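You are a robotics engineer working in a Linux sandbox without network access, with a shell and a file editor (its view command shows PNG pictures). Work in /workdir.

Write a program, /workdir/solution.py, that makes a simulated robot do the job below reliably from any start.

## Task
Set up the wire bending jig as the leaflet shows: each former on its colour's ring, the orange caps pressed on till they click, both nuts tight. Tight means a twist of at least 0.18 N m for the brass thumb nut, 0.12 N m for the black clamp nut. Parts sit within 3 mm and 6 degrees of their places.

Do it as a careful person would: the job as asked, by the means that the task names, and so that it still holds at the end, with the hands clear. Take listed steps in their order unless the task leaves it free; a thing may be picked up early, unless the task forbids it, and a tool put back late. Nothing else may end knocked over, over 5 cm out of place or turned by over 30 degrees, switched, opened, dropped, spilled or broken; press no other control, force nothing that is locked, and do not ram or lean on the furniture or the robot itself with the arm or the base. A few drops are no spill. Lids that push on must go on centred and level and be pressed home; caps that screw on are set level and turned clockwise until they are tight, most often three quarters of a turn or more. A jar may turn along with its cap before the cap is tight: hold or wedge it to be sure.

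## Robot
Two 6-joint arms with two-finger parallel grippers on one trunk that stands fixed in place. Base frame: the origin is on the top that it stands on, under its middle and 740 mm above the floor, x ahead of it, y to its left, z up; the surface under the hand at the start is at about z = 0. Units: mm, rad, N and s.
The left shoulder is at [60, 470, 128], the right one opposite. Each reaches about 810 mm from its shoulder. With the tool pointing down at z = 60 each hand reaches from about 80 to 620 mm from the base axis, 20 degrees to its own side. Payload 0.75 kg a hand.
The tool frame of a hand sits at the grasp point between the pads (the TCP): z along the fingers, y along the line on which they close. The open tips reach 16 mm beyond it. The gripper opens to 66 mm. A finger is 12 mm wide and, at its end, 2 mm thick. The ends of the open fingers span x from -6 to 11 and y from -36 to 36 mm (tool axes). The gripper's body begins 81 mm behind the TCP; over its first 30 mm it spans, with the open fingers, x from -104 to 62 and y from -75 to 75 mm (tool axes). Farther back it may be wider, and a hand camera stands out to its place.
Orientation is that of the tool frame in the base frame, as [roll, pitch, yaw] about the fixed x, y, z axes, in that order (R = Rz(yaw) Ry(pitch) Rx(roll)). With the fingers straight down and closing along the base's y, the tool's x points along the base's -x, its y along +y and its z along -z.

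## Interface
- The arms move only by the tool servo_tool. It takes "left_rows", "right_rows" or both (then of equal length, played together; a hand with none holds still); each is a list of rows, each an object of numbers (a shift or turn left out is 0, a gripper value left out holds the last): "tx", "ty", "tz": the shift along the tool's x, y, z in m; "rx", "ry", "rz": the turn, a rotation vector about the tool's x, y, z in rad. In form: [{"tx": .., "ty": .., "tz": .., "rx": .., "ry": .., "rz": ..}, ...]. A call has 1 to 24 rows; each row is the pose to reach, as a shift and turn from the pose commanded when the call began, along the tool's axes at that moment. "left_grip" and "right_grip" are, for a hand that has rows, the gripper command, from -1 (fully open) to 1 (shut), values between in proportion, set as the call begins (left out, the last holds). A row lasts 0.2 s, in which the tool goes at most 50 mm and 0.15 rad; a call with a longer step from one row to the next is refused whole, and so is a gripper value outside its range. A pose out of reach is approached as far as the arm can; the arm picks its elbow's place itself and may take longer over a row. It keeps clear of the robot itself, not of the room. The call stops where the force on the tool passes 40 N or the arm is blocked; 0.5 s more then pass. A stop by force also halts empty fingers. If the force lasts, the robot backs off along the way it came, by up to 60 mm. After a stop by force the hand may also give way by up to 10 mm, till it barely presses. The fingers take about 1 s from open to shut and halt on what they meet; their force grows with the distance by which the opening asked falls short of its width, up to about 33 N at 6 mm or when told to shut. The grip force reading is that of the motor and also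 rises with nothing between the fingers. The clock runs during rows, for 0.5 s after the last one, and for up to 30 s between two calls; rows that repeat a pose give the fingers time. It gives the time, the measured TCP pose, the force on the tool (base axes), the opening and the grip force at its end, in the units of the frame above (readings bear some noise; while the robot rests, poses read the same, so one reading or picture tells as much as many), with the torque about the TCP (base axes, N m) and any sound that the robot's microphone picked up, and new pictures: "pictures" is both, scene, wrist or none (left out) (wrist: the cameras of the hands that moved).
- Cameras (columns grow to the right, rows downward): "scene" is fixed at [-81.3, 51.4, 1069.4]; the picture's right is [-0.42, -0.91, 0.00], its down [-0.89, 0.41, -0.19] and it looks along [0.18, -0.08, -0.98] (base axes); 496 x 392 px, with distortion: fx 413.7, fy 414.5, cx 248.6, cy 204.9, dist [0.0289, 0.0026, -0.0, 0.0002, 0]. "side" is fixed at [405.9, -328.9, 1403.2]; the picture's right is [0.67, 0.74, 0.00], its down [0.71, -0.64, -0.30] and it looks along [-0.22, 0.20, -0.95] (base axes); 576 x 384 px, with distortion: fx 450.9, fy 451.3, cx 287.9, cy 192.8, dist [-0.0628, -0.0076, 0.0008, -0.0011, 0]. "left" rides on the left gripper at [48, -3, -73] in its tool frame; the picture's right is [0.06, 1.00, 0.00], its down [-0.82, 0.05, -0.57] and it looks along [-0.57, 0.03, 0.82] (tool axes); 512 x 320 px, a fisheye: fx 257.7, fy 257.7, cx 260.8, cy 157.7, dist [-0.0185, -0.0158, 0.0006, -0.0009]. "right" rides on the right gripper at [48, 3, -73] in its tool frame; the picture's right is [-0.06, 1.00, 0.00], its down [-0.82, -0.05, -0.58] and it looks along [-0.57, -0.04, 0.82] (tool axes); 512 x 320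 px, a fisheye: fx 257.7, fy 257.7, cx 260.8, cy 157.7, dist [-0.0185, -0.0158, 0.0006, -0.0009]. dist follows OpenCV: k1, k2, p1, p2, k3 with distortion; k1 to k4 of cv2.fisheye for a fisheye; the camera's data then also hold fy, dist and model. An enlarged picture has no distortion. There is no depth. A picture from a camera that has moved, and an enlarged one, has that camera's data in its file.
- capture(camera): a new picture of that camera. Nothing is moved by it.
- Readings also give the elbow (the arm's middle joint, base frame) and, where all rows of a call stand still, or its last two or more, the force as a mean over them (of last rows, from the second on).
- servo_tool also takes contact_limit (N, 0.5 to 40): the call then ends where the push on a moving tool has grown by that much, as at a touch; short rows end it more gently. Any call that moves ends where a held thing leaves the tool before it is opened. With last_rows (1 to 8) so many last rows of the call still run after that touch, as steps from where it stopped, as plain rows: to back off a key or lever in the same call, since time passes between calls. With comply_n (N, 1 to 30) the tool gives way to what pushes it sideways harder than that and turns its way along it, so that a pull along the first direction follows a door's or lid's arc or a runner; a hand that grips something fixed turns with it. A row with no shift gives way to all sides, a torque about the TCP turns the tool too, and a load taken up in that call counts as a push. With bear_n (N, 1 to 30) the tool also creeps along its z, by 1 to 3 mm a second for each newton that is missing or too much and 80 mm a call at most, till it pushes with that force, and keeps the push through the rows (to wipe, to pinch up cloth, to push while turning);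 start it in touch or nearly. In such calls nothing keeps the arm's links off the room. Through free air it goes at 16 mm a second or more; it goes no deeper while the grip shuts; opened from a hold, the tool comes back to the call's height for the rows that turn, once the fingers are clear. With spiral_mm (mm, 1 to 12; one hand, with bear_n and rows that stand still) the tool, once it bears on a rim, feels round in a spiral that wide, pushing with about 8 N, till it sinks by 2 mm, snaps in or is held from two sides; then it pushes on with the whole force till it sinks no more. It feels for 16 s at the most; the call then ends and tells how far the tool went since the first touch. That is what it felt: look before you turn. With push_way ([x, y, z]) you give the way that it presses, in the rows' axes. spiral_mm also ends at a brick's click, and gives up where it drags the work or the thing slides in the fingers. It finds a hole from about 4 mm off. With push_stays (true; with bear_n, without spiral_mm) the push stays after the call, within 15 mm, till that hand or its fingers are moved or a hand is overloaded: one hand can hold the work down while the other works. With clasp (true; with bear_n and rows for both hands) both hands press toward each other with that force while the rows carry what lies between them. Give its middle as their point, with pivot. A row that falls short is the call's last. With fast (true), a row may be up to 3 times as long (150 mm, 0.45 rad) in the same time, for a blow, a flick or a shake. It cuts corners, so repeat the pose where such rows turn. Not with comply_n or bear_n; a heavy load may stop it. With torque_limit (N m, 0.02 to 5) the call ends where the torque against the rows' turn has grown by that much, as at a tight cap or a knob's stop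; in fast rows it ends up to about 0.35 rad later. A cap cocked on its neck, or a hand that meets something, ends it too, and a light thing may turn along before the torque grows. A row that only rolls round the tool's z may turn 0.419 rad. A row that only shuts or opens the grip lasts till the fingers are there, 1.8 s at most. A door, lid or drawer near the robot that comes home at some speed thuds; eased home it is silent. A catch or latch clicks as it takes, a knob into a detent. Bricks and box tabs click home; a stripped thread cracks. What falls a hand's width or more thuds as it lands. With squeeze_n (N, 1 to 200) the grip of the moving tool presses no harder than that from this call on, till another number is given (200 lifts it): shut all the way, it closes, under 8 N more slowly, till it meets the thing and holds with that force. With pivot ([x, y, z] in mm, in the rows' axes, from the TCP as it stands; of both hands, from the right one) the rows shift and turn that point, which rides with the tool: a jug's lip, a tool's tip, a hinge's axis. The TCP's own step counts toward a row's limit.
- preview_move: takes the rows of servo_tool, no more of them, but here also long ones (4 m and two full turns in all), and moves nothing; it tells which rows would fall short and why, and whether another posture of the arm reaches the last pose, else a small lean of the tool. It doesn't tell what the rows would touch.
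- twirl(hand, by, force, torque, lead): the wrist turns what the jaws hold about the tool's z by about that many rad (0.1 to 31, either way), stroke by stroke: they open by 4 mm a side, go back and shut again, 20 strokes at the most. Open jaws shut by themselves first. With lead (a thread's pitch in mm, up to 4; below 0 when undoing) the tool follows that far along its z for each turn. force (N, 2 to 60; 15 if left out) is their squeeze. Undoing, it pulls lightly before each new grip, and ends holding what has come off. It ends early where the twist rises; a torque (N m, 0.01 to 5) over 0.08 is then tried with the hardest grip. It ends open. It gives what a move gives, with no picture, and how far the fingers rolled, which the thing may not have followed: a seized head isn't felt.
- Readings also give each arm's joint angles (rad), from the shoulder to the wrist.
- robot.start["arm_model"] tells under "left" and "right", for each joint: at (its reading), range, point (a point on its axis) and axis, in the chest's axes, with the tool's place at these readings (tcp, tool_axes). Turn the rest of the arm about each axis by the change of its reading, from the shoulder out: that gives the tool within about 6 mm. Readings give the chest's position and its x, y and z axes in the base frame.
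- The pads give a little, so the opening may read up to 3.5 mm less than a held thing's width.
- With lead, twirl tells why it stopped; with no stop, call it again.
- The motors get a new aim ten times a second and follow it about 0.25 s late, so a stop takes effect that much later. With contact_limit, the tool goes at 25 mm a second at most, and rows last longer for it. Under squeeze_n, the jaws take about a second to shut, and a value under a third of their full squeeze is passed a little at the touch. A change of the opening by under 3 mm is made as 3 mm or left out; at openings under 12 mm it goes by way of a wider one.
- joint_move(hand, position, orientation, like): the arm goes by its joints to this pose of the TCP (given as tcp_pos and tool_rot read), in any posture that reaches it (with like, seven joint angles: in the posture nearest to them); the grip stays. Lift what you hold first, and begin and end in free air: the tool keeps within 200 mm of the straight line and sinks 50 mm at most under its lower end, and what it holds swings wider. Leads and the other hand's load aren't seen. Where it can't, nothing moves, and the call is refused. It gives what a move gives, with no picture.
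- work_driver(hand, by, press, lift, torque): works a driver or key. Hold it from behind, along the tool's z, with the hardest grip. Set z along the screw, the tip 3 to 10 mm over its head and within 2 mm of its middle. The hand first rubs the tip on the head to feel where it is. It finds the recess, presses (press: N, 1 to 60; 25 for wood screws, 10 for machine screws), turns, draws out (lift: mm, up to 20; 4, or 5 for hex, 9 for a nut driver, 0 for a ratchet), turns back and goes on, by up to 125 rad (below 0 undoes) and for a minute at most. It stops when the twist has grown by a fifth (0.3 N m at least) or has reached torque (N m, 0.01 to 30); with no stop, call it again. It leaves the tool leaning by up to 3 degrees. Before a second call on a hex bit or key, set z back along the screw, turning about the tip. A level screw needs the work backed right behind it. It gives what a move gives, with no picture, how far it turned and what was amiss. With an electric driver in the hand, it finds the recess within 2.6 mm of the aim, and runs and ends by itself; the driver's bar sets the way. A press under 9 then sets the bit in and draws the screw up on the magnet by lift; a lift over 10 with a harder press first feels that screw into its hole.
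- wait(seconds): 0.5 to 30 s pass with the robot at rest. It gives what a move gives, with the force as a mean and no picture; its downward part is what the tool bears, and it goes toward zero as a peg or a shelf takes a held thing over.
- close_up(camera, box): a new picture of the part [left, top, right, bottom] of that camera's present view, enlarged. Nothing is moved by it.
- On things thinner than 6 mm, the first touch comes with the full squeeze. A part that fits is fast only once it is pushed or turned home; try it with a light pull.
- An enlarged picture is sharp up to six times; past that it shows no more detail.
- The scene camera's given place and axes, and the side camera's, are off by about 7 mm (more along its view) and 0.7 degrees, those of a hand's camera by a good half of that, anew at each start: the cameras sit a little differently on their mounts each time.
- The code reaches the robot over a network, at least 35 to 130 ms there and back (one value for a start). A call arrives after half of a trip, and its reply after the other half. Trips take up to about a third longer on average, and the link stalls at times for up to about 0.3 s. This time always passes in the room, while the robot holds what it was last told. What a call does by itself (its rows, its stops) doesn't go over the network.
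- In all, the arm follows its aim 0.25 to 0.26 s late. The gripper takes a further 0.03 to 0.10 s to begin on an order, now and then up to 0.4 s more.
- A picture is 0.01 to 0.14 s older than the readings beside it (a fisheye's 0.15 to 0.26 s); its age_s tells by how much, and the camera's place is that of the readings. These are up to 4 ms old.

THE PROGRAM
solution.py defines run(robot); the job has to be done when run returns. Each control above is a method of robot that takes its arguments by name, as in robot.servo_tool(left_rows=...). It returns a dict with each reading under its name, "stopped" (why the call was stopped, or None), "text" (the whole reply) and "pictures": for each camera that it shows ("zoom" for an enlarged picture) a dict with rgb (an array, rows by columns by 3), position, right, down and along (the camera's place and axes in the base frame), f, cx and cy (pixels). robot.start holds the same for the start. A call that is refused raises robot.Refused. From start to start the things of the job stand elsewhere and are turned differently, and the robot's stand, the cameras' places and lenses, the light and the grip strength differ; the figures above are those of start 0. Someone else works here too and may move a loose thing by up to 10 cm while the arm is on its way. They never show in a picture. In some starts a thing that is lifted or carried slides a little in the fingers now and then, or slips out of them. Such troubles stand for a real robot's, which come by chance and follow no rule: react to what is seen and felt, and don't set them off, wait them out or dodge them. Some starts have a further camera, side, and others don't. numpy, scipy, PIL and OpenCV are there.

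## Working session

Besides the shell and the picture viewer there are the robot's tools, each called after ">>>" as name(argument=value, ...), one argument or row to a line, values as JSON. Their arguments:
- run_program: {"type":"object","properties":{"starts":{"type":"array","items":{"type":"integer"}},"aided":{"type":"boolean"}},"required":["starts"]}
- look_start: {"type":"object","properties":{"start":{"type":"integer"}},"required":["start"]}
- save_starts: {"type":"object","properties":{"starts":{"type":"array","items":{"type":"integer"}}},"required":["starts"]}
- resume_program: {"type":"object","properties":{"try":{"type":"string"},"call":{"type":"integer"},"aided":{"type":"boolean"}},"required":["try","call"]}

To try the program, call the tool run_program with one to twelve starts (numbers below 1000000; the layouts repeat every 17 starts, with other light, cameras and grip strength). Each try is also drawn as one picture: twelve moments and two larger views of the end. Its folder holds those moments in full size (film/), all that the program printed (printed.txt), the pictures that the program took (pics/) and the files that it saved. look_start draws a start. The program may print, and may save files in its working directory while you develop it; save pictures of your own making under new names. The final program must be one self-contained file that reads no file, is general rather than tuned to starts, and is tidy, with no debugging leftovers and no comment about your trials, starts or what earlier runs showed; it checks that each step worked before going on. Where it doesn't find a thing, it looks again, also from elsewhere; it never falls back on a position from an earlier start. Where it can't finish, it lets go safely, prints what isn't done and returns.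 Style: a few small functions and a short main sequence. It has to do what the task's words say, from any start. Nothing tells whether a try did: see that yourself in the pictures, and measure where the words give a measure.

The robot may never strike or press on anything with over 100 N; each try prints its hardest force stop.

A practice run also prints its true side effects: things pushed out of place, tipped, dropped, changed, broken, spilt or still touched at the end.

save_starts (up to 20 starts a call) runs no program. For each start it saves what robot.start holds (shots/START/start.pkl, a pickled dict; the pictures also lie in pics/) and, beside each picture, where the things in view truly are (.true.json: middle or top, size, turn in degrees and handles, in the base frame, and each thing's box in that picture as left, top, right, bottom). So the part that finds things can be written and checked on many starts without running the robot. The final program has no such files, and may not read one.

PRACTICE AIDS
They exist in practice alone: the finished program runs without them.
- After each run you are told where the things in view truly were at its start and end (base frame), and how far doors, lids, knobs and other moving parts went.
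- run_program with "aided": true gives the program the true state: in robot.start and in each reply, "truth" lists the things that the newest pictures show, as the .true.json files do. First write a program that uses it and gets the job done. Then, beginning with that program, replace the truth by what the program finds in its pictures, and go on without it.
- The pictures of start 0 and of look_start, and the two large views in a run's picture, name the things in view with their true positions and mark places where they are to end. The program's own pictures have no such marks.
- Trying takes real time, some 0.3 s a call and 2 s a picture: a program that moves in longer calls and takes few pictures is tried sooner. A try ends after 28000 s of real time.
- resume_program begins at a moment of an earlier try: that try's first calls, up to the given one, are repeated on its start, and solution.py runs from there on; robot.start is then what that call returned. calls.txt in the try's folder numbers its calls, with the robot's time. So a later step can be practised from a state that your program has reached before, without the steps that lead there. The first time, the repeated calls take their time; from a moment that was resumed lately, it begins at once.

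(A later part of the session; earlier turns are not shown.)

```bash
cd /workdir && cat src/e_plan.py src/f_start.py src/g_find.py
```

```text
# ---------------------------------------------------------------- planning

ROOMY, SPARE = 30.0, 10.0
PINCH = TIP - 5 * Z
HAND_BODY = np.array([*product((-30, -10, 10, 30), np.linspace(-75, 75, 9), (-100, -81)),
                      *product((44, 64), (-19, 0, 19), (-95, -73)),
                      *product((-112, -96, -79, -62), (-21, 0, 21), (-140, -120, -101)),
                      *product((-40, 40), (-40, 40), (-150, -200))])
FINGER_BODY = np.array([(x, y, -up) for up in (0, 6, 13, 22, 34, 50, 66) for x, y in (
    (5 + 0.34 * up, 0.05 * up), (-5 - 0.34 * up, 0.05 * up), (0, 1.5 + 0.38 * up),
    (5 + 0.23 * up, 1.5 + 0.38 * up), (-5 - 0.23 * up, 1.5 + 0.38 * up))])
ELBOW_BODY = np.array([(-85, 45, 0), (-85, -45, 0)])


def finger_points(poses, *gaps):
    fingers = (finger for gap in gaps for finger in both_fingers(FINGER_BODY, np.reshape(gap, (-1, 1, 1))))
    return np.hstack([apply(poses, finger) for finger in fingers])


def own_room(arm, q, gaps):
    """About how far the hand keeps from the zone round its arm's foot that the robot keeps it out of."""
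    points = np.hstack([apply(arm.forward(q), HAND_BODY), finger_points(arm.forward(q), gaps)])
    return norm((points + 72 * Z) * [1, 1, 1.6], axis=-1).min(1) - 116


def post(place, radius, top):
    return frame([place[0], place[1], 0]), np.array([radius, radius, top]), radius


def fixtures(arms):
    """What stands fixed round the plate, as blocks: a pose, half the size, and the rounding of the upright edges."""
    blocks = [(frame(-500 * Z), np.array([2000, 2000, 500]), 0), (np.eye(4), np.array([*SHEET_HALF + 3, SHEET]), 0),
              (frame([*SOCKET, 0]), np.array([16, 10, SHEET + 9]), 0), post(SPINDLE, 4, SHEET + 54),
              post(STUD, 3, SHEET + 21), post((arms[0].foot + arms[1].foot) / 2, 48, 1000),
              (frame([485, 0, 0]), np.array([100, 1000, 1000]), 0), (frame([0, -720, 0]), np.array([1000, 100, 1000]), 0)]
    blocks += [post(place, 3, SHEET + 16) for place in RINGS.values()] + [post(place, 4, SHEET + 23) for place in AXLES]
    for arm in arms:
        blocks += [(frame(arm.foot * [1, 1, 0]) @ turn(k * np.pi / 4 * Z), np.array([102, 42, 10]), 0) for k in range(4)]
        blocks += [post(arm.foot, radius, top) for radius, top in ((94, 25), (82, 45), (68, 190))]
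    return blocks


def distance(points, blocks):
    """How far each point keeps from the blocks, up to ROOMY. Height above a block counts threefold."""
    flat = points.reshape(-1, 3)
    columns, nearest = np.ascontiguousarray(flat.T), np.full(len(flat), ROOMY)
    for pose, half, rounding in blocks:
        reach = abs(pose[:3, :3]) @ (half + [ROOMY, ROOMY, ROOMY / 3])
        near = np.flatnonzero((abs(columns - pose[:3, 3:]) < reach[:, None]).all(0))
        out = abs(apply(inv(pose), flat[near])) - half + [rounding, rounding, 0]
        beside = norm(np.maximum(out[:, :2], 0), axis=1) + np.minimum(out[:, :2].max(1), 0) - rounding
        nearest[near] = np.minimum(nearest[near], np.maximum(beside, 3 * out[:, 2]))
    return nearest.reshape(points.shape[:-1])


@dataclass
class Bench:
    """What is known of the workplace."""
    arms: list
    fixed: list = field(default_factory=list)
    mats: dict = field(default_factory=dict)
    parts: list = field(default_factory=list)
    hints: list = field(default_factory=list)

    def blocks(self, without=()):
        return self.fixed + list(self.mats.values()) + [
            (part.pose, part.kind.half, part.kind.half[0] * (part.kind is not GUIDE))
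            for part in self.parts if part not in without]

    def ground(self, places):
        """The height of the table, mat or plate at each place; infinite where something taller stands."""
        levels = np.array([0, MAT_HEIGHT, SHEET, np.inf])
        return levels[sum(distance(places * [1, 1, 0] + (z + 1) * Z, self.blocks(self.parts)) < 0 for z in levels[:3])]

    def grounds(self, place):
        """The heights on which a part near this place may rest."""
        return np.unique(np.minimum(self.ground(place + 16 * heading(np.arange(8) * np.pi / 4)), SHEET))

    def room(self, arm, poses, widths=OPEN - SPARE, without=()):
        """How far the hand and the elbow keep from everything at each of these tool poses."""
        q, blocks = arm.joints_for(poses), self.blocks(without)
        elbows = frame(arm.elbow_and_wrist(q)[0]) @ spin(q[:, 0])
        body = np.hstack([apply(poses, HAND_BODY), apply(arm.base @ elbows, ELBOW_BODY)])
        fingers = finger_points(poses, widths + 2, widths + SPARE)
        return np.minimum(distance(body, blocks).min(1) - 10, distance(fingers, blocks).min(1))

    def strain(self, arm, poses, widths=OPEN - SPARE, without=()):
        """How awkward each tool pose is; infinite where it is out of reach or collides."""
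        flat = poses.reshape(-1, 4, 4)
        lean, strain = angle(flat[:, :3, 2], -Z), np.full(len(flat), np.inf)
        usable = np.flatnonzero(lean < max(1.0, lean.min() + 1e-6))
        q = arm.joints_for(flat[usable])
        play = np.minimum(q - JOINT_LOW, JOINT_HIGH - q)
        usable, q, play = (column[play.min(1) > 0] for column in (usable, q, play))
        if len(usable):
            widths = np.broadcast_to(widths, poses.shape[:-2]).ravel()[usable]
            room, own = self.room(arm, flat[usable], widths, without), own_room(arm, q, widths + SPARE)
            crowding = 8 * np.exp(-room / 2) + 0.5 * np.exp(-room / 12) + 3 * np.exp(-own / 9)
            posture = 1.5 * lean[usable] ** 2 + np.exp(-play / 0.2).sum(1)
            strain[usable] = np.where((room > -1) & (own > -20), crowding + posture, np.inf)
        return strain.reshape(poses.shape[:-2])

    def move(self, arm, pose, gap=None):
        """Takes the tool to a pose by the lowest way that keeps the hand and its load clear."""
        routes, rooms = [arm.route(pose, height) for height in (80, 100, 120, 150, 190, 240)], []
        for route, poses in zip(routes, map(arm.pose_at, routes)):
            load = distance(poses[:, :3, 3] - 36 * Z, self.blocks()).min() - ROOMY
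            rooms.append(min(self.room(arm, poses).min() - 12, own_room(arm, route, OPEN).min() - 15, load))
        arm.follow([*routes[np.argmax(rooms)], arm.joints_for(pose)], 36.0, gap)
        arm.anchor()


def likenesses(kind):
    """The turns that leave a part looking the same."""
    return spin(circle(2 if kind is GUIDE else 36))


@lru_cache
def holds_of(kind):
    """The ways to pinch a part, as tool poses in its frame, and how unsure each one is."""
    holds, doubts = [], []
    pitches, best = circle(36), {CLAMP_NUT: 2, THUMB_NUT: 2.5, SPOOL: -6, GUIDE: 1}.get(kind, 8 - kind.half[2])
    for closing, height in product([0 * Z, Z, X, -X] if kind is GUIDE else [0 * Z], (-3, 0, 3)):
        for deeper, doubt in ((0, 0), (3, 0.3), (-3, 0.9)):
            holds += list(frame((best + height) * Z) @ turn(closing * np.pi / 2) @ spin(np.pi + pitches, Y) @ frame(deeper * Z - PINCH * [not kind.torque, 1, 1]))
            doubts += [0.25 * abs(height) + doubt] * len(pitches)
    return np.array(holds), np.array(doubts)


@dataclass
class Journey:
    """The ways to get a part to its seat: straight there, or by putting it down and taking it anew."""
    bench: Bench
    part: Part
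    seat: tuple

    def on_pin(self, pose):
        return norm(pose[:2, 3] - self.seat) < 3 and pose[2, 2] > 0.97

    def on_seat(self, pose):
        return self.on_pin(pose) and abs(pose[2, 3] - self.part.kind.seated(self.seat)[2, 3]) < 2.5

    def nearest_seat(self, pose):
        seats = self.part.kind.seated(self.seat) @ likenesses(self.part.kind)
        return seats[dot(seats[:, :3, 0], pose[:3, 0]).argmax()]

    def to_seat(self, arm, holds):
        """The poses in which the part may go onto its seat, and the strain of each with each hold."""
        kind = self.part.kind
        slant = angle(holds[:, :3, 2], -Z) / (0.06 if kind.torque else 0.55)
        goals, steep = kind.seated(self.seat) @ likenesses(kind), holds[slant < 1]
        strain = np.full((len(goals), len(holds)), np.inf)
        if len(steep):
            lifts = frame(np.outer([0, kind.pin - kind.level + 15], Z))[:, None, None]
            strain[:, slant < 1] = self.bench.strain(arm, lifts @ goals[:, None] @ steep, kind.width(steep), [self.part]).max(0)
        return goals, strain + 4 * slant ** 2

    @cached_property
    def rests(self):
        """Poses on free ground in which the part can be put down, upright or on its side, each both ways round."""
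        bench, part = self.bench, self.part
        grid = table_grid((-135, -400), (150, 401), 15, 0).reshape(-1, 3)
        heights = bench.ground(grid[:, None] + (norm(part.kind.half) + 8) * heading(circle(8)))
        level = (heights == heights[:, :1]).all(1) & (heights[:, 0] < SHEET)
        grid = grid[level] + heights[level, :1] * Z
        rooms = distance(grid[:, None] + 11 * Z + 40 * heading(circle(8)), bench.blocks([part])).mean(1)
        rooms += 2 * distance(grid + 10 * Z, bench.blocks([part]))
        reaches = np.array([norm((grid - arm.foot)[:, :2], axis=1) for arm in bench.arms])
        handy = 0.1 * abs(reaches.min(0) - 330) + 0.03 * norm(grid - part.place, axis=1)
        spots = grid[[np.argmax(rooms - handy), np.argmax(rooms - 0.3 * reaches.max(0))]]
        turns = np.concatenate([spin(circle(12)), spin(circle(12)) @ turn(np.pi / 2 * (X if part.kind is GUIDE else Y))])
        rests = np.concatenate([frame(spot + depth(part.kind, turns)[:, None] * Z) @ turns for spot in spots])
        return rests[:, None] @ spin(circle(2))

    def to_rest(self, arm, holds):
        return self.bench.strain(arm, self.rests[:, :, None] @ holds, self.part.kind.width(holds), [self.part])

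    @cached_property
    def onward(self):
        """For each resting place, the least strain of getting the part from there to its seat."""
        holds, doubts = holds_of(self.part.kind)
        seating = np.array([self.to_seat(arm, holds)[1].min(0) for arm in self.bench.arms])
        resting = np.array([self.to_rest(arm, holds).min(1) for arm in self.bench.arms])
        onward = np.full(len(self.rests), np.inf)
        for _ in range(3):
            held = np.minimum(seating, (resting + onward[:, None]).min(1))
            onward = 3 + (resting + held[:, None] + doubts).min((0, 2))
        return onward

    def options(self, starts):
        """For each start of (arm, holds, strain so far): where the part may go, and the strain with each hold."""
        direct = [self.to_seat(arm, holds) for arm, holds, _ in starts]
        least = min((strain + so_far).min() for (_, strain), (_, _, so_far) in zip(direct, starts))
        if least < 5 + min(np.min(so_far) for _, _, so_far in starts):
            return direct
        return [(np.vstack([goals, *self.rests]), np.vstack([strain, *self.to_rest(arm, holds) + self.onward[:, None, None]]))
                for (goals, strain), (arm, holds, _) in zip(direct, starts)]

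    def grasps(self, failed):
        """The arms, holds and poses of the part for picking it up, best first and unlike the failed tool poses."""
        kind, arms, (holds, doubts) = self.part.kind, self.bench.arms, holds_of(self.part.kind)
        poses = self.part.pose @ likenesses(kind)
        tools = poses[:, None] @ holds
        for tool in failed:
            doubts = doubts + 2 * np.exp(-3 * ((tools - tool)[..., :3, :3] ** 2).sum((-1, -2)))
        starts = [(arm, holds, self.bench.strain(arm, tools, kind.width(holds), [self.part]) + doubts) for arm in arms]
        options = self.options([(arm, holds, strain.min(0)) for arm, _, strain in starts])
        totals = np.array([strain + onward.min(0) for (_, _, strain), (_, onward) in zip(starts, options)])
        best = np.argsort(totals, None)[:min(np.isfinite(totals).sum(), 150)]
        return [(arms[a], holds[h], poses[p]) for a, p, h in zip(*np.unravel_index(best, totals.shape))]

    def goal(self, arm, hold):
        """Where to put the part, held so."""
        (goals, strain), = self.options([(arm, hold[None], 0)])
        if np.isinf(strain.min()):
            raise Setback(f"the {self.part.kind.name} cannot be put down as it is held")
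        return goals[strain.argmin()]

# ---------------------------------------------------------------- getting to know the bench

def park(bench, arm):
    pose = downward(apply(arm.base, np.array([250, -30 * arm.side, 60])), 0.0)
    if norm((arm.pose - pose)[:3, 3]) > 40:
        bench.move(arm, pose, OPEN)


def take_turn(bench, arm):
    """Gets the other arm out of this one's way."""
    park(bench, bench.arms[arm is bench.arms[0]])
    return arm


def find_plate(bench, arm):
    """Ties the arm's frame to the plate, looking from several places if need be."""
    for x, y in ((290, 70), (250, 150), (330, 0), (220, 20)):
        bench.move(arm, downward([x, arm.side * y - 40, 200], -0.3 * arm.side, 0.3), OPEN)
        shot = arm.look()
        plate = spot_plate(shot)
        shot.pose = inv(plate) @ shot.pose
        covariance = track_plate(shot, (25, 25, 15, 15, 8, 4, 3, 2, 2), 30)
        if covariance is not None:
            arm.base, arm.white = inv(plate) @ arm.base, sheet_colour(shot)
            arm.learn(shot.tool, covariance)
            return
    raise Setback("the jig plate was not found")


def find_mount(bench, arm):
    """Measures how the camera sits on the hand, with the white sheet behind the fingertips."""
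    for x, y in ((-35, 50), (-45, 20), (-25, 70)):
        bench.move(arm, arm.drawn_in(downward([x, arm.side * y, 120], 0.0)), 56)
        shots = [arm.look(apply(arm.pose, TIP), 90)]
        arm.grip(24)
        shots.append(arm.look(apply(arm.pose, TIP), 90))
        mount = fit_mount(shots)
        if mount is not None:
            arm.views = [(q, pose @ arm.mount @ inv(mount), weights) for q, pose, weights in arm.views]
            arm.mount = mount
            return
    raise Setback(f"the {arm.name} fingertips were not seen")


def calibrate(bench, arm):
    """Shows the arm the plate from many postures, so that it learns its errors."""
    find_plate(bench, arm)
    find_mount(bench, arm)
    shots = []
    for x, y, z, yaw, pitch, roll in ((-20, 90, 115, 0, 0, 0), (-20, 100, 125, 0.1, 0.45, 0), (-20, 110, 120, 0.7, -0.3, 0.3),
                                      (-20, 110, 125, 1.5, 0, -0.4), (10, 110, 125, 2.7, 0, 0), (0, 200, 130, 1.6, 0.35, 0),
                                      (0, 290, 170, 1.5, 0, 0), (90, 330, 130, 1.8, 0, 0)):
        bench.move(arm, arm.drawn_in(downward([x, arm.side * y, z], -arm.side * yaw, pitch, arm.side * roll)), OPEN)
        shot = arm.look()
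        covariance = track_plate(shot, (20, 12, 8, 4, 3, 2, 2)[2 * (len(shots) > 2):], 10)
        if covariance is not None:
            arm.learn(shot.tool, covariance)
            shots.append(shot)
    if len(shots) < 5:
        raise Setback(f"the {arm.name} camera saw too little of the plate")
    return shots


def spot_off_table(shots, low, high, height, half):
    """The pose of a rectangle of this size that lies on the green table."""
    grid = table_grid(low, high, 2, height)
    return spot(from_above(shots, [0.5 - shot.likeness(TABLE_COLOUR) for shot in shots], grid)[0], grid, half, range(-14, 15))


def get_to_know(bench):
    """Calibrates both arms and notes what stands fixed, the leaning leaflet included."""
    shots = [shot for arm in bench.arms for shot in calibrate(bench, take_turn(bench, arm))]
    foot = spot_off_table(shots, (110, -320), (290, 320), 0, (10, 210))
    leaflet = foot @ frame(-10 * X) @ turn(0.5 * Y) @ frame([100, 0, 150]), np.array([100, 215, 160]), 0
    bench.fixed = [*fixtures(bench.arms), leaflet]


# ---------------------------------------------------------------- searching the bench

def viewpoints(bench, arm, place, ahead, height, yaws=circle(24)):
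    """Tool poses, upright or leaning outward, that have a place that far ahead of them, and the strain of each."""
    upright = downward([*place[:2], height] - ahead * heading(yaws), yaws)
    outward = frame(place) @ spin(0.5, unit(np.cross(Z, place - arm.foot))) @ frame(-place)
    poses = np.concatenate([upright, outward @ upright])
    return poses, bench.strain(arm, poses) + 0.2 * norm(arm.joints_for(poses) - arm.joints, axis=1)


def nearest_arm(bench, place):
    return take_turn(bench, min(bench.arms, key=lambda arm: norm(arm.foot[:2] - place[:2])))


def overlap(a, b):
    return norm((a.place - b.place)[:2]) < 0.75 * (a.kind.half[:2].min() + b.kind.half[:2].min())


def sightings(bench, shots, low, high, kinds):
    """All that looks like a loose part in this area, best first."""
    grid = table_grid(low, high, 2.5, 0)
    ground = bench.ground(grid)
    free = ndimage.binary_erosion(np.isfinite(ground), iterations=2, border_value=1)
    seen = [Part(kind, *glimpse(kind, shots, place, bench.grounds(place))) for kind in kinds
            for place in likely_places(kind, shots, grid, free, ndimage.binary_erosion(ground == 0))]
    return sorted((part for part in seen if part.score > 0.12), key=lambda part: -part.score)


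def survey(bench, places):
    """Looks down at these places and renews what is known of the loose parts round them."""
    shots = []
    for place in places:
        arm = nearest_arm(bench, place)
        poses, strain = viewpoints(bench, arm, place, 25, 150)
        if np.isfinite(strain.min()):
            bench.move(arm, poses[strain.argmin()], OPEN)
            shots.append(arm.look())
    if not shots:
        return
    low, high = places.min(0)[:2] - 100, places.max(0)[:2] + 100
    if arm.side not in bench.mats:
        bench.mats[arm.side] = spot_off_table(shots, low + 80, high - 80, MAT_HEIGHT, MAT_HALF), np.array([*MAT_HALF, MAT_HEIGHT]), 0
    bench.parts = [part for part in bench.parts if part.placed or norm((places - part.place)[:, :2], axis=1).min() > 80]
    bench.hints = []
    missing = {kind: len(kind.seats) - sum(part.kind is kind for part in bench.parts) for kind in KINDS}
    for part in sightings(bench, shots, low, high, [kind for kind in KINDS if missing[kind] > 0 and kind.side in bench.mats]):
        if not any(overlap(part, other) for other in bench.parts + bench.hints):
            (bench.parts if missing[part.kind] > 0 else bench.hints).append(part)
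            missing[part.kind] -= 1


def rows_of(xs, ys):
    """Places on a grid, in a to-and-fro order."""
    return np.array([(x, y, 0.0) for k, y in enumerate(ys) for x in xs[::(-1) ** k]])


def search_areas(bench, kind, last):
    """Ever wider sets of places to look at, beginning near where the part was last."""
    side = kind.side
    if last is not None:
        yield last * [1, 1, 0] + rows_of((-55, 55), (-55, 55))
    yield rows_of((-45, 45, 135), side * np.array([215, 320, 425]))
    yield rows_of((-140, -45, 45, 135), side * np.array([110, 0, -110]))
    yield np.vstack([rows_of((-145,), side * np.array([215, 320])), rows_of((0, 115, 230), [530 * side]),
                     rows_of((230,), side * np.array([420, 310]))])
    yield rows_of((-45, 45, 135), side * np.array([-215, -320, -425]))


def close_views(bench, part):
    """Enlarged views of a part from two sides."""
    arm = nearest_arm(bench, part.place)
    poses, strain = viewpoints(bench, arm, part.place, 45, np.clip(part.place[2] + 55, 80, 120))
    rolls = arm.joints_for(poses)[:, 5]
    pairs = 1.2 * strain[:, None] + strain + 3 * (abs(rolls[:, None] - rolls) - 1.8) ** 2
    for k in np.unravel_index(pairs.argmin(), pairs.shape) if np.isfinite(pairs.min()) else ():
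        bench.move(arm, poses[k], OPEN)
        yield arm.look(part.place, 2 * norm(part.kind.half) + 45)


def inspect(bench, part):
    """Looks closely at a sighted part. Returns the part that is truly there, or None.

    A part that was laid on its side keeps its top at the end where it was.
    """
    shots, rivals = list(close_views(bench, part)), []
    grounds, bottom = bench.grounds(part.place), part.points[:, 2].min()
    grounds = [*grounds, bottom] if part.inspected and bottom > max(grounds) + 3 else grounds
    for place in part.place + np.vstack([0 * X, 10 * heading(circle(6))]):
        if shots and all(rival.score < 0.35 for rival in rivals):
            rivals += [Part(kind, *locate(kind, shots, place, grounds), True)
                       for kind in KINDS if kind.colour == part.kind.colour]
    found = max((rival for rival in rivals if rival.score > 0.27), key=lambda rival: rival.score, default=None)
    if found and part.inspected and found.pose[:2, 2] @ part.pose[:2, 2] < -0.8:
        found.pose = found.pose @ spin(np.pi, X)
    return found


def find(bench, kind):
    """A loose part of this kind, measured afresh."""
    areas = last = None
    while True:
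        known = [part for part in bench.parts + bench.hints if not part.placed
                 and (part.kind is kind or part.kind.colour == kind.colour and not part.inspected)]
        if not known:
            areas = areas or search_areas(bench, kind, last)
            places = next(areas, None)
            if places is None:
                raise Setback(f"no {kind.name} was found")
            survey(bench, places)
            continue
        part = max(known, key=lambda part: part.score + (part.kind is kind))
        found = inspect(bench, part)
        (bench.parts if part in bench.parts else bench.hints).remove(part)
        if found:
            bench.parts = [other for other in bench.parts if other.placed or not overlap(found, other)] + [found]
            if found.kind is kind:
                return found
        last = part.place if last is None else last
```

```bash
cd /workdir && dev/g.sh 019_start18 "SETBACK|SEEK|sought|part steel" | head -80; cat dev/g.sh; cat dev/hook.py dev/hook2.py
```

```text
[238 517s #61] part steel roller [-59.31 379.26 8.98] 28 0.31 TRUE [-74. 453. 7.] 0
--
[244 529s #62] SETBACK it is no longer where it was
--
[252 548s #66] part steel roller [32.89 431.42 7.] 0 0.48 TRUE [33. 431. 7.] 0
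--
[275 591s #73] part steel roller [31.63 250.47 17.11] 0 0.45 TRUE [32. 250. 17.] 0
--
[360 748s #107] part steel roller [-74.23 452.47 6.77] 0 0.42 TRUE [-74. 453. 7.] 0
--
[376 777s #111] SEEK [8.42 0.86 27.85]
--
[377 783s #111] sought [13.72 -2.3 20.38]
--
[378 785s #111] SEEK [13.95 -0.28 20.65]
--
[379 790s #111] sought [15.5 1.46 11.62]
--
[380 792s #111] SEEK [15.44 2.14 11.7]
--
[382 811s #111] sought [13.7 4.71 10.31]
--
[383 813s #111] SEEK [12.85 3.72 10.47]
--
[385 831s #111] sought [13.33 3.51 6.56]
--
[389 840s #111] SETBACK it would not go down
--
[480 1009s #156] part steel roller [-43.8 -169.63 30.76] 63 0.28 TRUE [24. 9. 23.] 0
--
[487 1023s #157] SETBACK it is no longer where it was
--
[515 1076s #171] part steel roller [-63.3 -162.53 14.91] 69 0.28 TRUE [24. 9. 23.] 0
[515 1076s #171] SETBACK no way was found to take it
#!/bin/bash
# g.sh RUN PATTERN BEFORE AFTER WIDTH
sed -E 's/ +/ /g; s/\[ /[/g; s/ \]/]/g' /workdir/runs/$1/dev.txt | grep -v "every row" | grep -B${3:-0} -A${4:-0} -E "$2" | cut -c1-${5:-150}
# ---- dev hook
import pickle as _pk, time as _t, traceback as _tb, os as _os
cv2.setNumThreads(1)
class _Log:
    def __init__(s,robot):
        s.robot=robot; s.start=robot.start; s.Refused=robot.Refused; s.n=0; s.t=0; s.truth=robot.start.get('truth'); s.f=open('log.pkl','wb'); s.txt=open('dev.txt','w'); s.tag=''; s.k=0
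        s.put('start',{a:b for a,b in robot.start.items() if a!='pictures'})
    def put(s,kind,d): _pk.dump((kind,s.n,s.tag,d),s.f); s.f.flush()
    def __getattr__(s,n):
        def f(**k):
            r=getattr(s.robot,n)(**k); s.n+=1; s.t=r.get('t',s.t)
            if r.get('truth') and r['pictures']: s.truth=r['truth']
            s.put('call',(n,k,{a:b for a,b in r.items() if a!='pictures'}))
            ex=[l for l in r['text'].split('\n') if not l.startswith(('left_','right_','chest','t:','left joints','right joints','hardest','stops so')) and 'times; it has' not in l and l.strip()]
            if (ex and n not in('capture','close_up')) or r['stopped']: D('  >>',n,r['stopped'],ex)
            return r
        return f
def D(*a):
    with np.printoptions(precision=2,suppress=True,linewidth=250):
        print(f'[{LOG.n} {LOG.t:.0f}s #{LOG.k}]',*[round(float(x),2) if isinstance(x,(float,np.floating)) else x for x in a],file=LOG.txt,flush=True)
_look=Arm.look
def _lk(self,place=None,width=0.):
    s=_look(self,place,width); LOG.k+=1
    LOG.put('shot',dict(k=LOG.k,data={**s.data,'rgb':cv2.imencode('.png',s.data['rgb'],[cv2.IMWRITE_PNG_COMPRESSION,1])[1]},tool=s.tool,mount=s.mount,gap=s.gap,white=self.white,arm=self.name,place=place,truth=LOG.truth))
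    return s
Arm.look=_lk
_tp=track_plate
def track_plate(shot,*a,**k):
    b=shot.tool; r=_tp(shot,*a,**k); D('plate',None if r is None else np.sqrt(np.trace(r[:3,:3])),to_step(inv(b)@shot.tool)*[1,1,1,57,57,57]); LOG.put('tracked',(LOG.k,shot.pose)); return r
_fm=fit_mount
def fit_mount(shots):
    m=_fm(shots); D('mount',None if m is None else to_step(inv(shots[0].mount)@m)*[1,1,1,57,57,57]); return m
_run=run
def run(robot):
    global LOG
    LOG=_Log(robot); t0=_t.time()
    try: _run(LOG)
    except Exception: D(_tb.format_exc()); print('CRASH',_tb.format_exc()[-400:])
    print('real',round(_t.time()-t0),'cpu',round(_t.process_time()),'pics',LOG.k)
def S(p): return to_step(p)*[1,1,1,57.3,57.3,57.3]
def TRUE(part):
    if not LOG.truth: return D('part',part.kind.name,part.place,round(np.degrees(angle(part.pose[:3,2],Z))),part.score)
    C=np.array([t['centre'] for t in LOG.truth if 'plate' in t['name']][0])*[1,1,0]
    t=min(LOG.truth,key=lambda t:norm(t['centre']-C-part.place)+999*(t['name']!=part.kind.name))
    D('part',part.kind.name,part.place,round(np.degrees(angle(part.pose[:3,2],Z))),part.score,'TRUE',*((t['centre']-C,t.get('tilt',0)) if t['name']==part.kind.name else ()))
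_sv=survey
def survey(bench,places):
    _sv(bench,places); D('survey',[(p.kind.name[:6],*p.place[:2].round().astype(int).tolist(),round(float(p.score),2)) for p in bench.parts if not p.placed],'hints',[(p.kind.name[:6],*p.place[:2].round().astype(int).tolist(),round(float(p.score),2)) for p in bench.hints])
_lc=locate
def locate(kind,shots,place,grounds):
    r=_lc(kind,shots,place,grounds); LOG.put('located',(LOG.k,len(shots),kind.name,place,grounds,r))
    if r[1]<.33: D('locate',kind.name,r[0][:3,3],r[1])
    return r
def _wrap(name,after=None,before=None,cls=None):
    f=getattr(cls,name) if cls else globals()[name]
    def g(*a,**k):
        if before: before(*a,**k)
        r=f(*a,**k)
        if after: after(r,*a,**k)
        return r
    if cls: setattr(cls,name,g)
    else: globals()[name]=g
def _b(bench,kind,seat): LOG.tag=kind.name; D('=====',kind.name)
_wrap('fit_part',before=_b)
_wrap('find',lambda r,*a:TRUE(r))
_wrap('resight',lambda r,arm,part,spread:D('resight',r[1],(r[0]-part.pose)[:3,3]))
def _a(r,bench,journey,failed):
    arm,hold=r; part=journey.part; t=part.pose@hold
    D('grasp',arm.name,'strain',bench.strain(arm,t[None],part.kind.width(hold),[part])[0],'lean',np.degrees(angle(t[:3,2],-Z)),'slant',np.degrees(angle(hold[:3,2],-Z)),'own',own_room(arm,arm.joints_for(t)[None],arm.gap)[0])
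_wrap('approach',_a)
_wrap('grasp',lambda r,arm,part,hold:D('gripped',arm.gap,part.kind.width(hold),S(inv(part.pose@hold)@arm.pose)))
def _c(r,bench,journey,arm,_):
    goal,hold=r; t=goal@hold
    D('goal',goal[:3,3],goal[:3,2],'lean',np.degrees(angle(t[:3,2],-Z)),'strain',bench.strain(arm,t[None],journey.part.kind.width(hold),[journey.part])[0],'miss',arm.miss(t),'elbow',arm.joints[2])
_wrap('carry',_c)
_wrap('stroke',lambda r,s:D('stroke',r,s.height,np.median(s.idle)),cls=Spanner)
_wrap('settle',lambda r,arm,pose,tol:r or D('UNSETTLED',arm.miss(pose),arm.gap),cls=Arm)
def _dump(bench,journey,failed):
    LOG.put('bench',dict(arms=[{k:v for k,v in a.__dict__.items() if k not in('robot','reply')} for a in bench.arms],fixed=bench.fixed,mats=bench.mats,
      parts=[(p.kind.name,p.pose,p.score,p.inspected,p.placed) for p in bench.parts],index=bench.parts.index(journey.part),seat=journey.seat,failed=failed))
_wrap('approach',before=_dump)
_play=Arm.play
def _pl(self,path,gap=None,**k):
    q,a=self.joints,self.aim
    try: _play(self,path,gap,**k)
    finally: LOG.put('play',(self.name,q,a,np.array(path)[-4:],len(path),self.joints,gap,k,self.gap))
Arm.play=_pl
_fp=fit_part
def fit_part(bench,kind,seat):
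    try: _fp(bench,kind,seat)
    except Setback as e: print('GIVEN UP',e); D('GIVEN UP',e)
```

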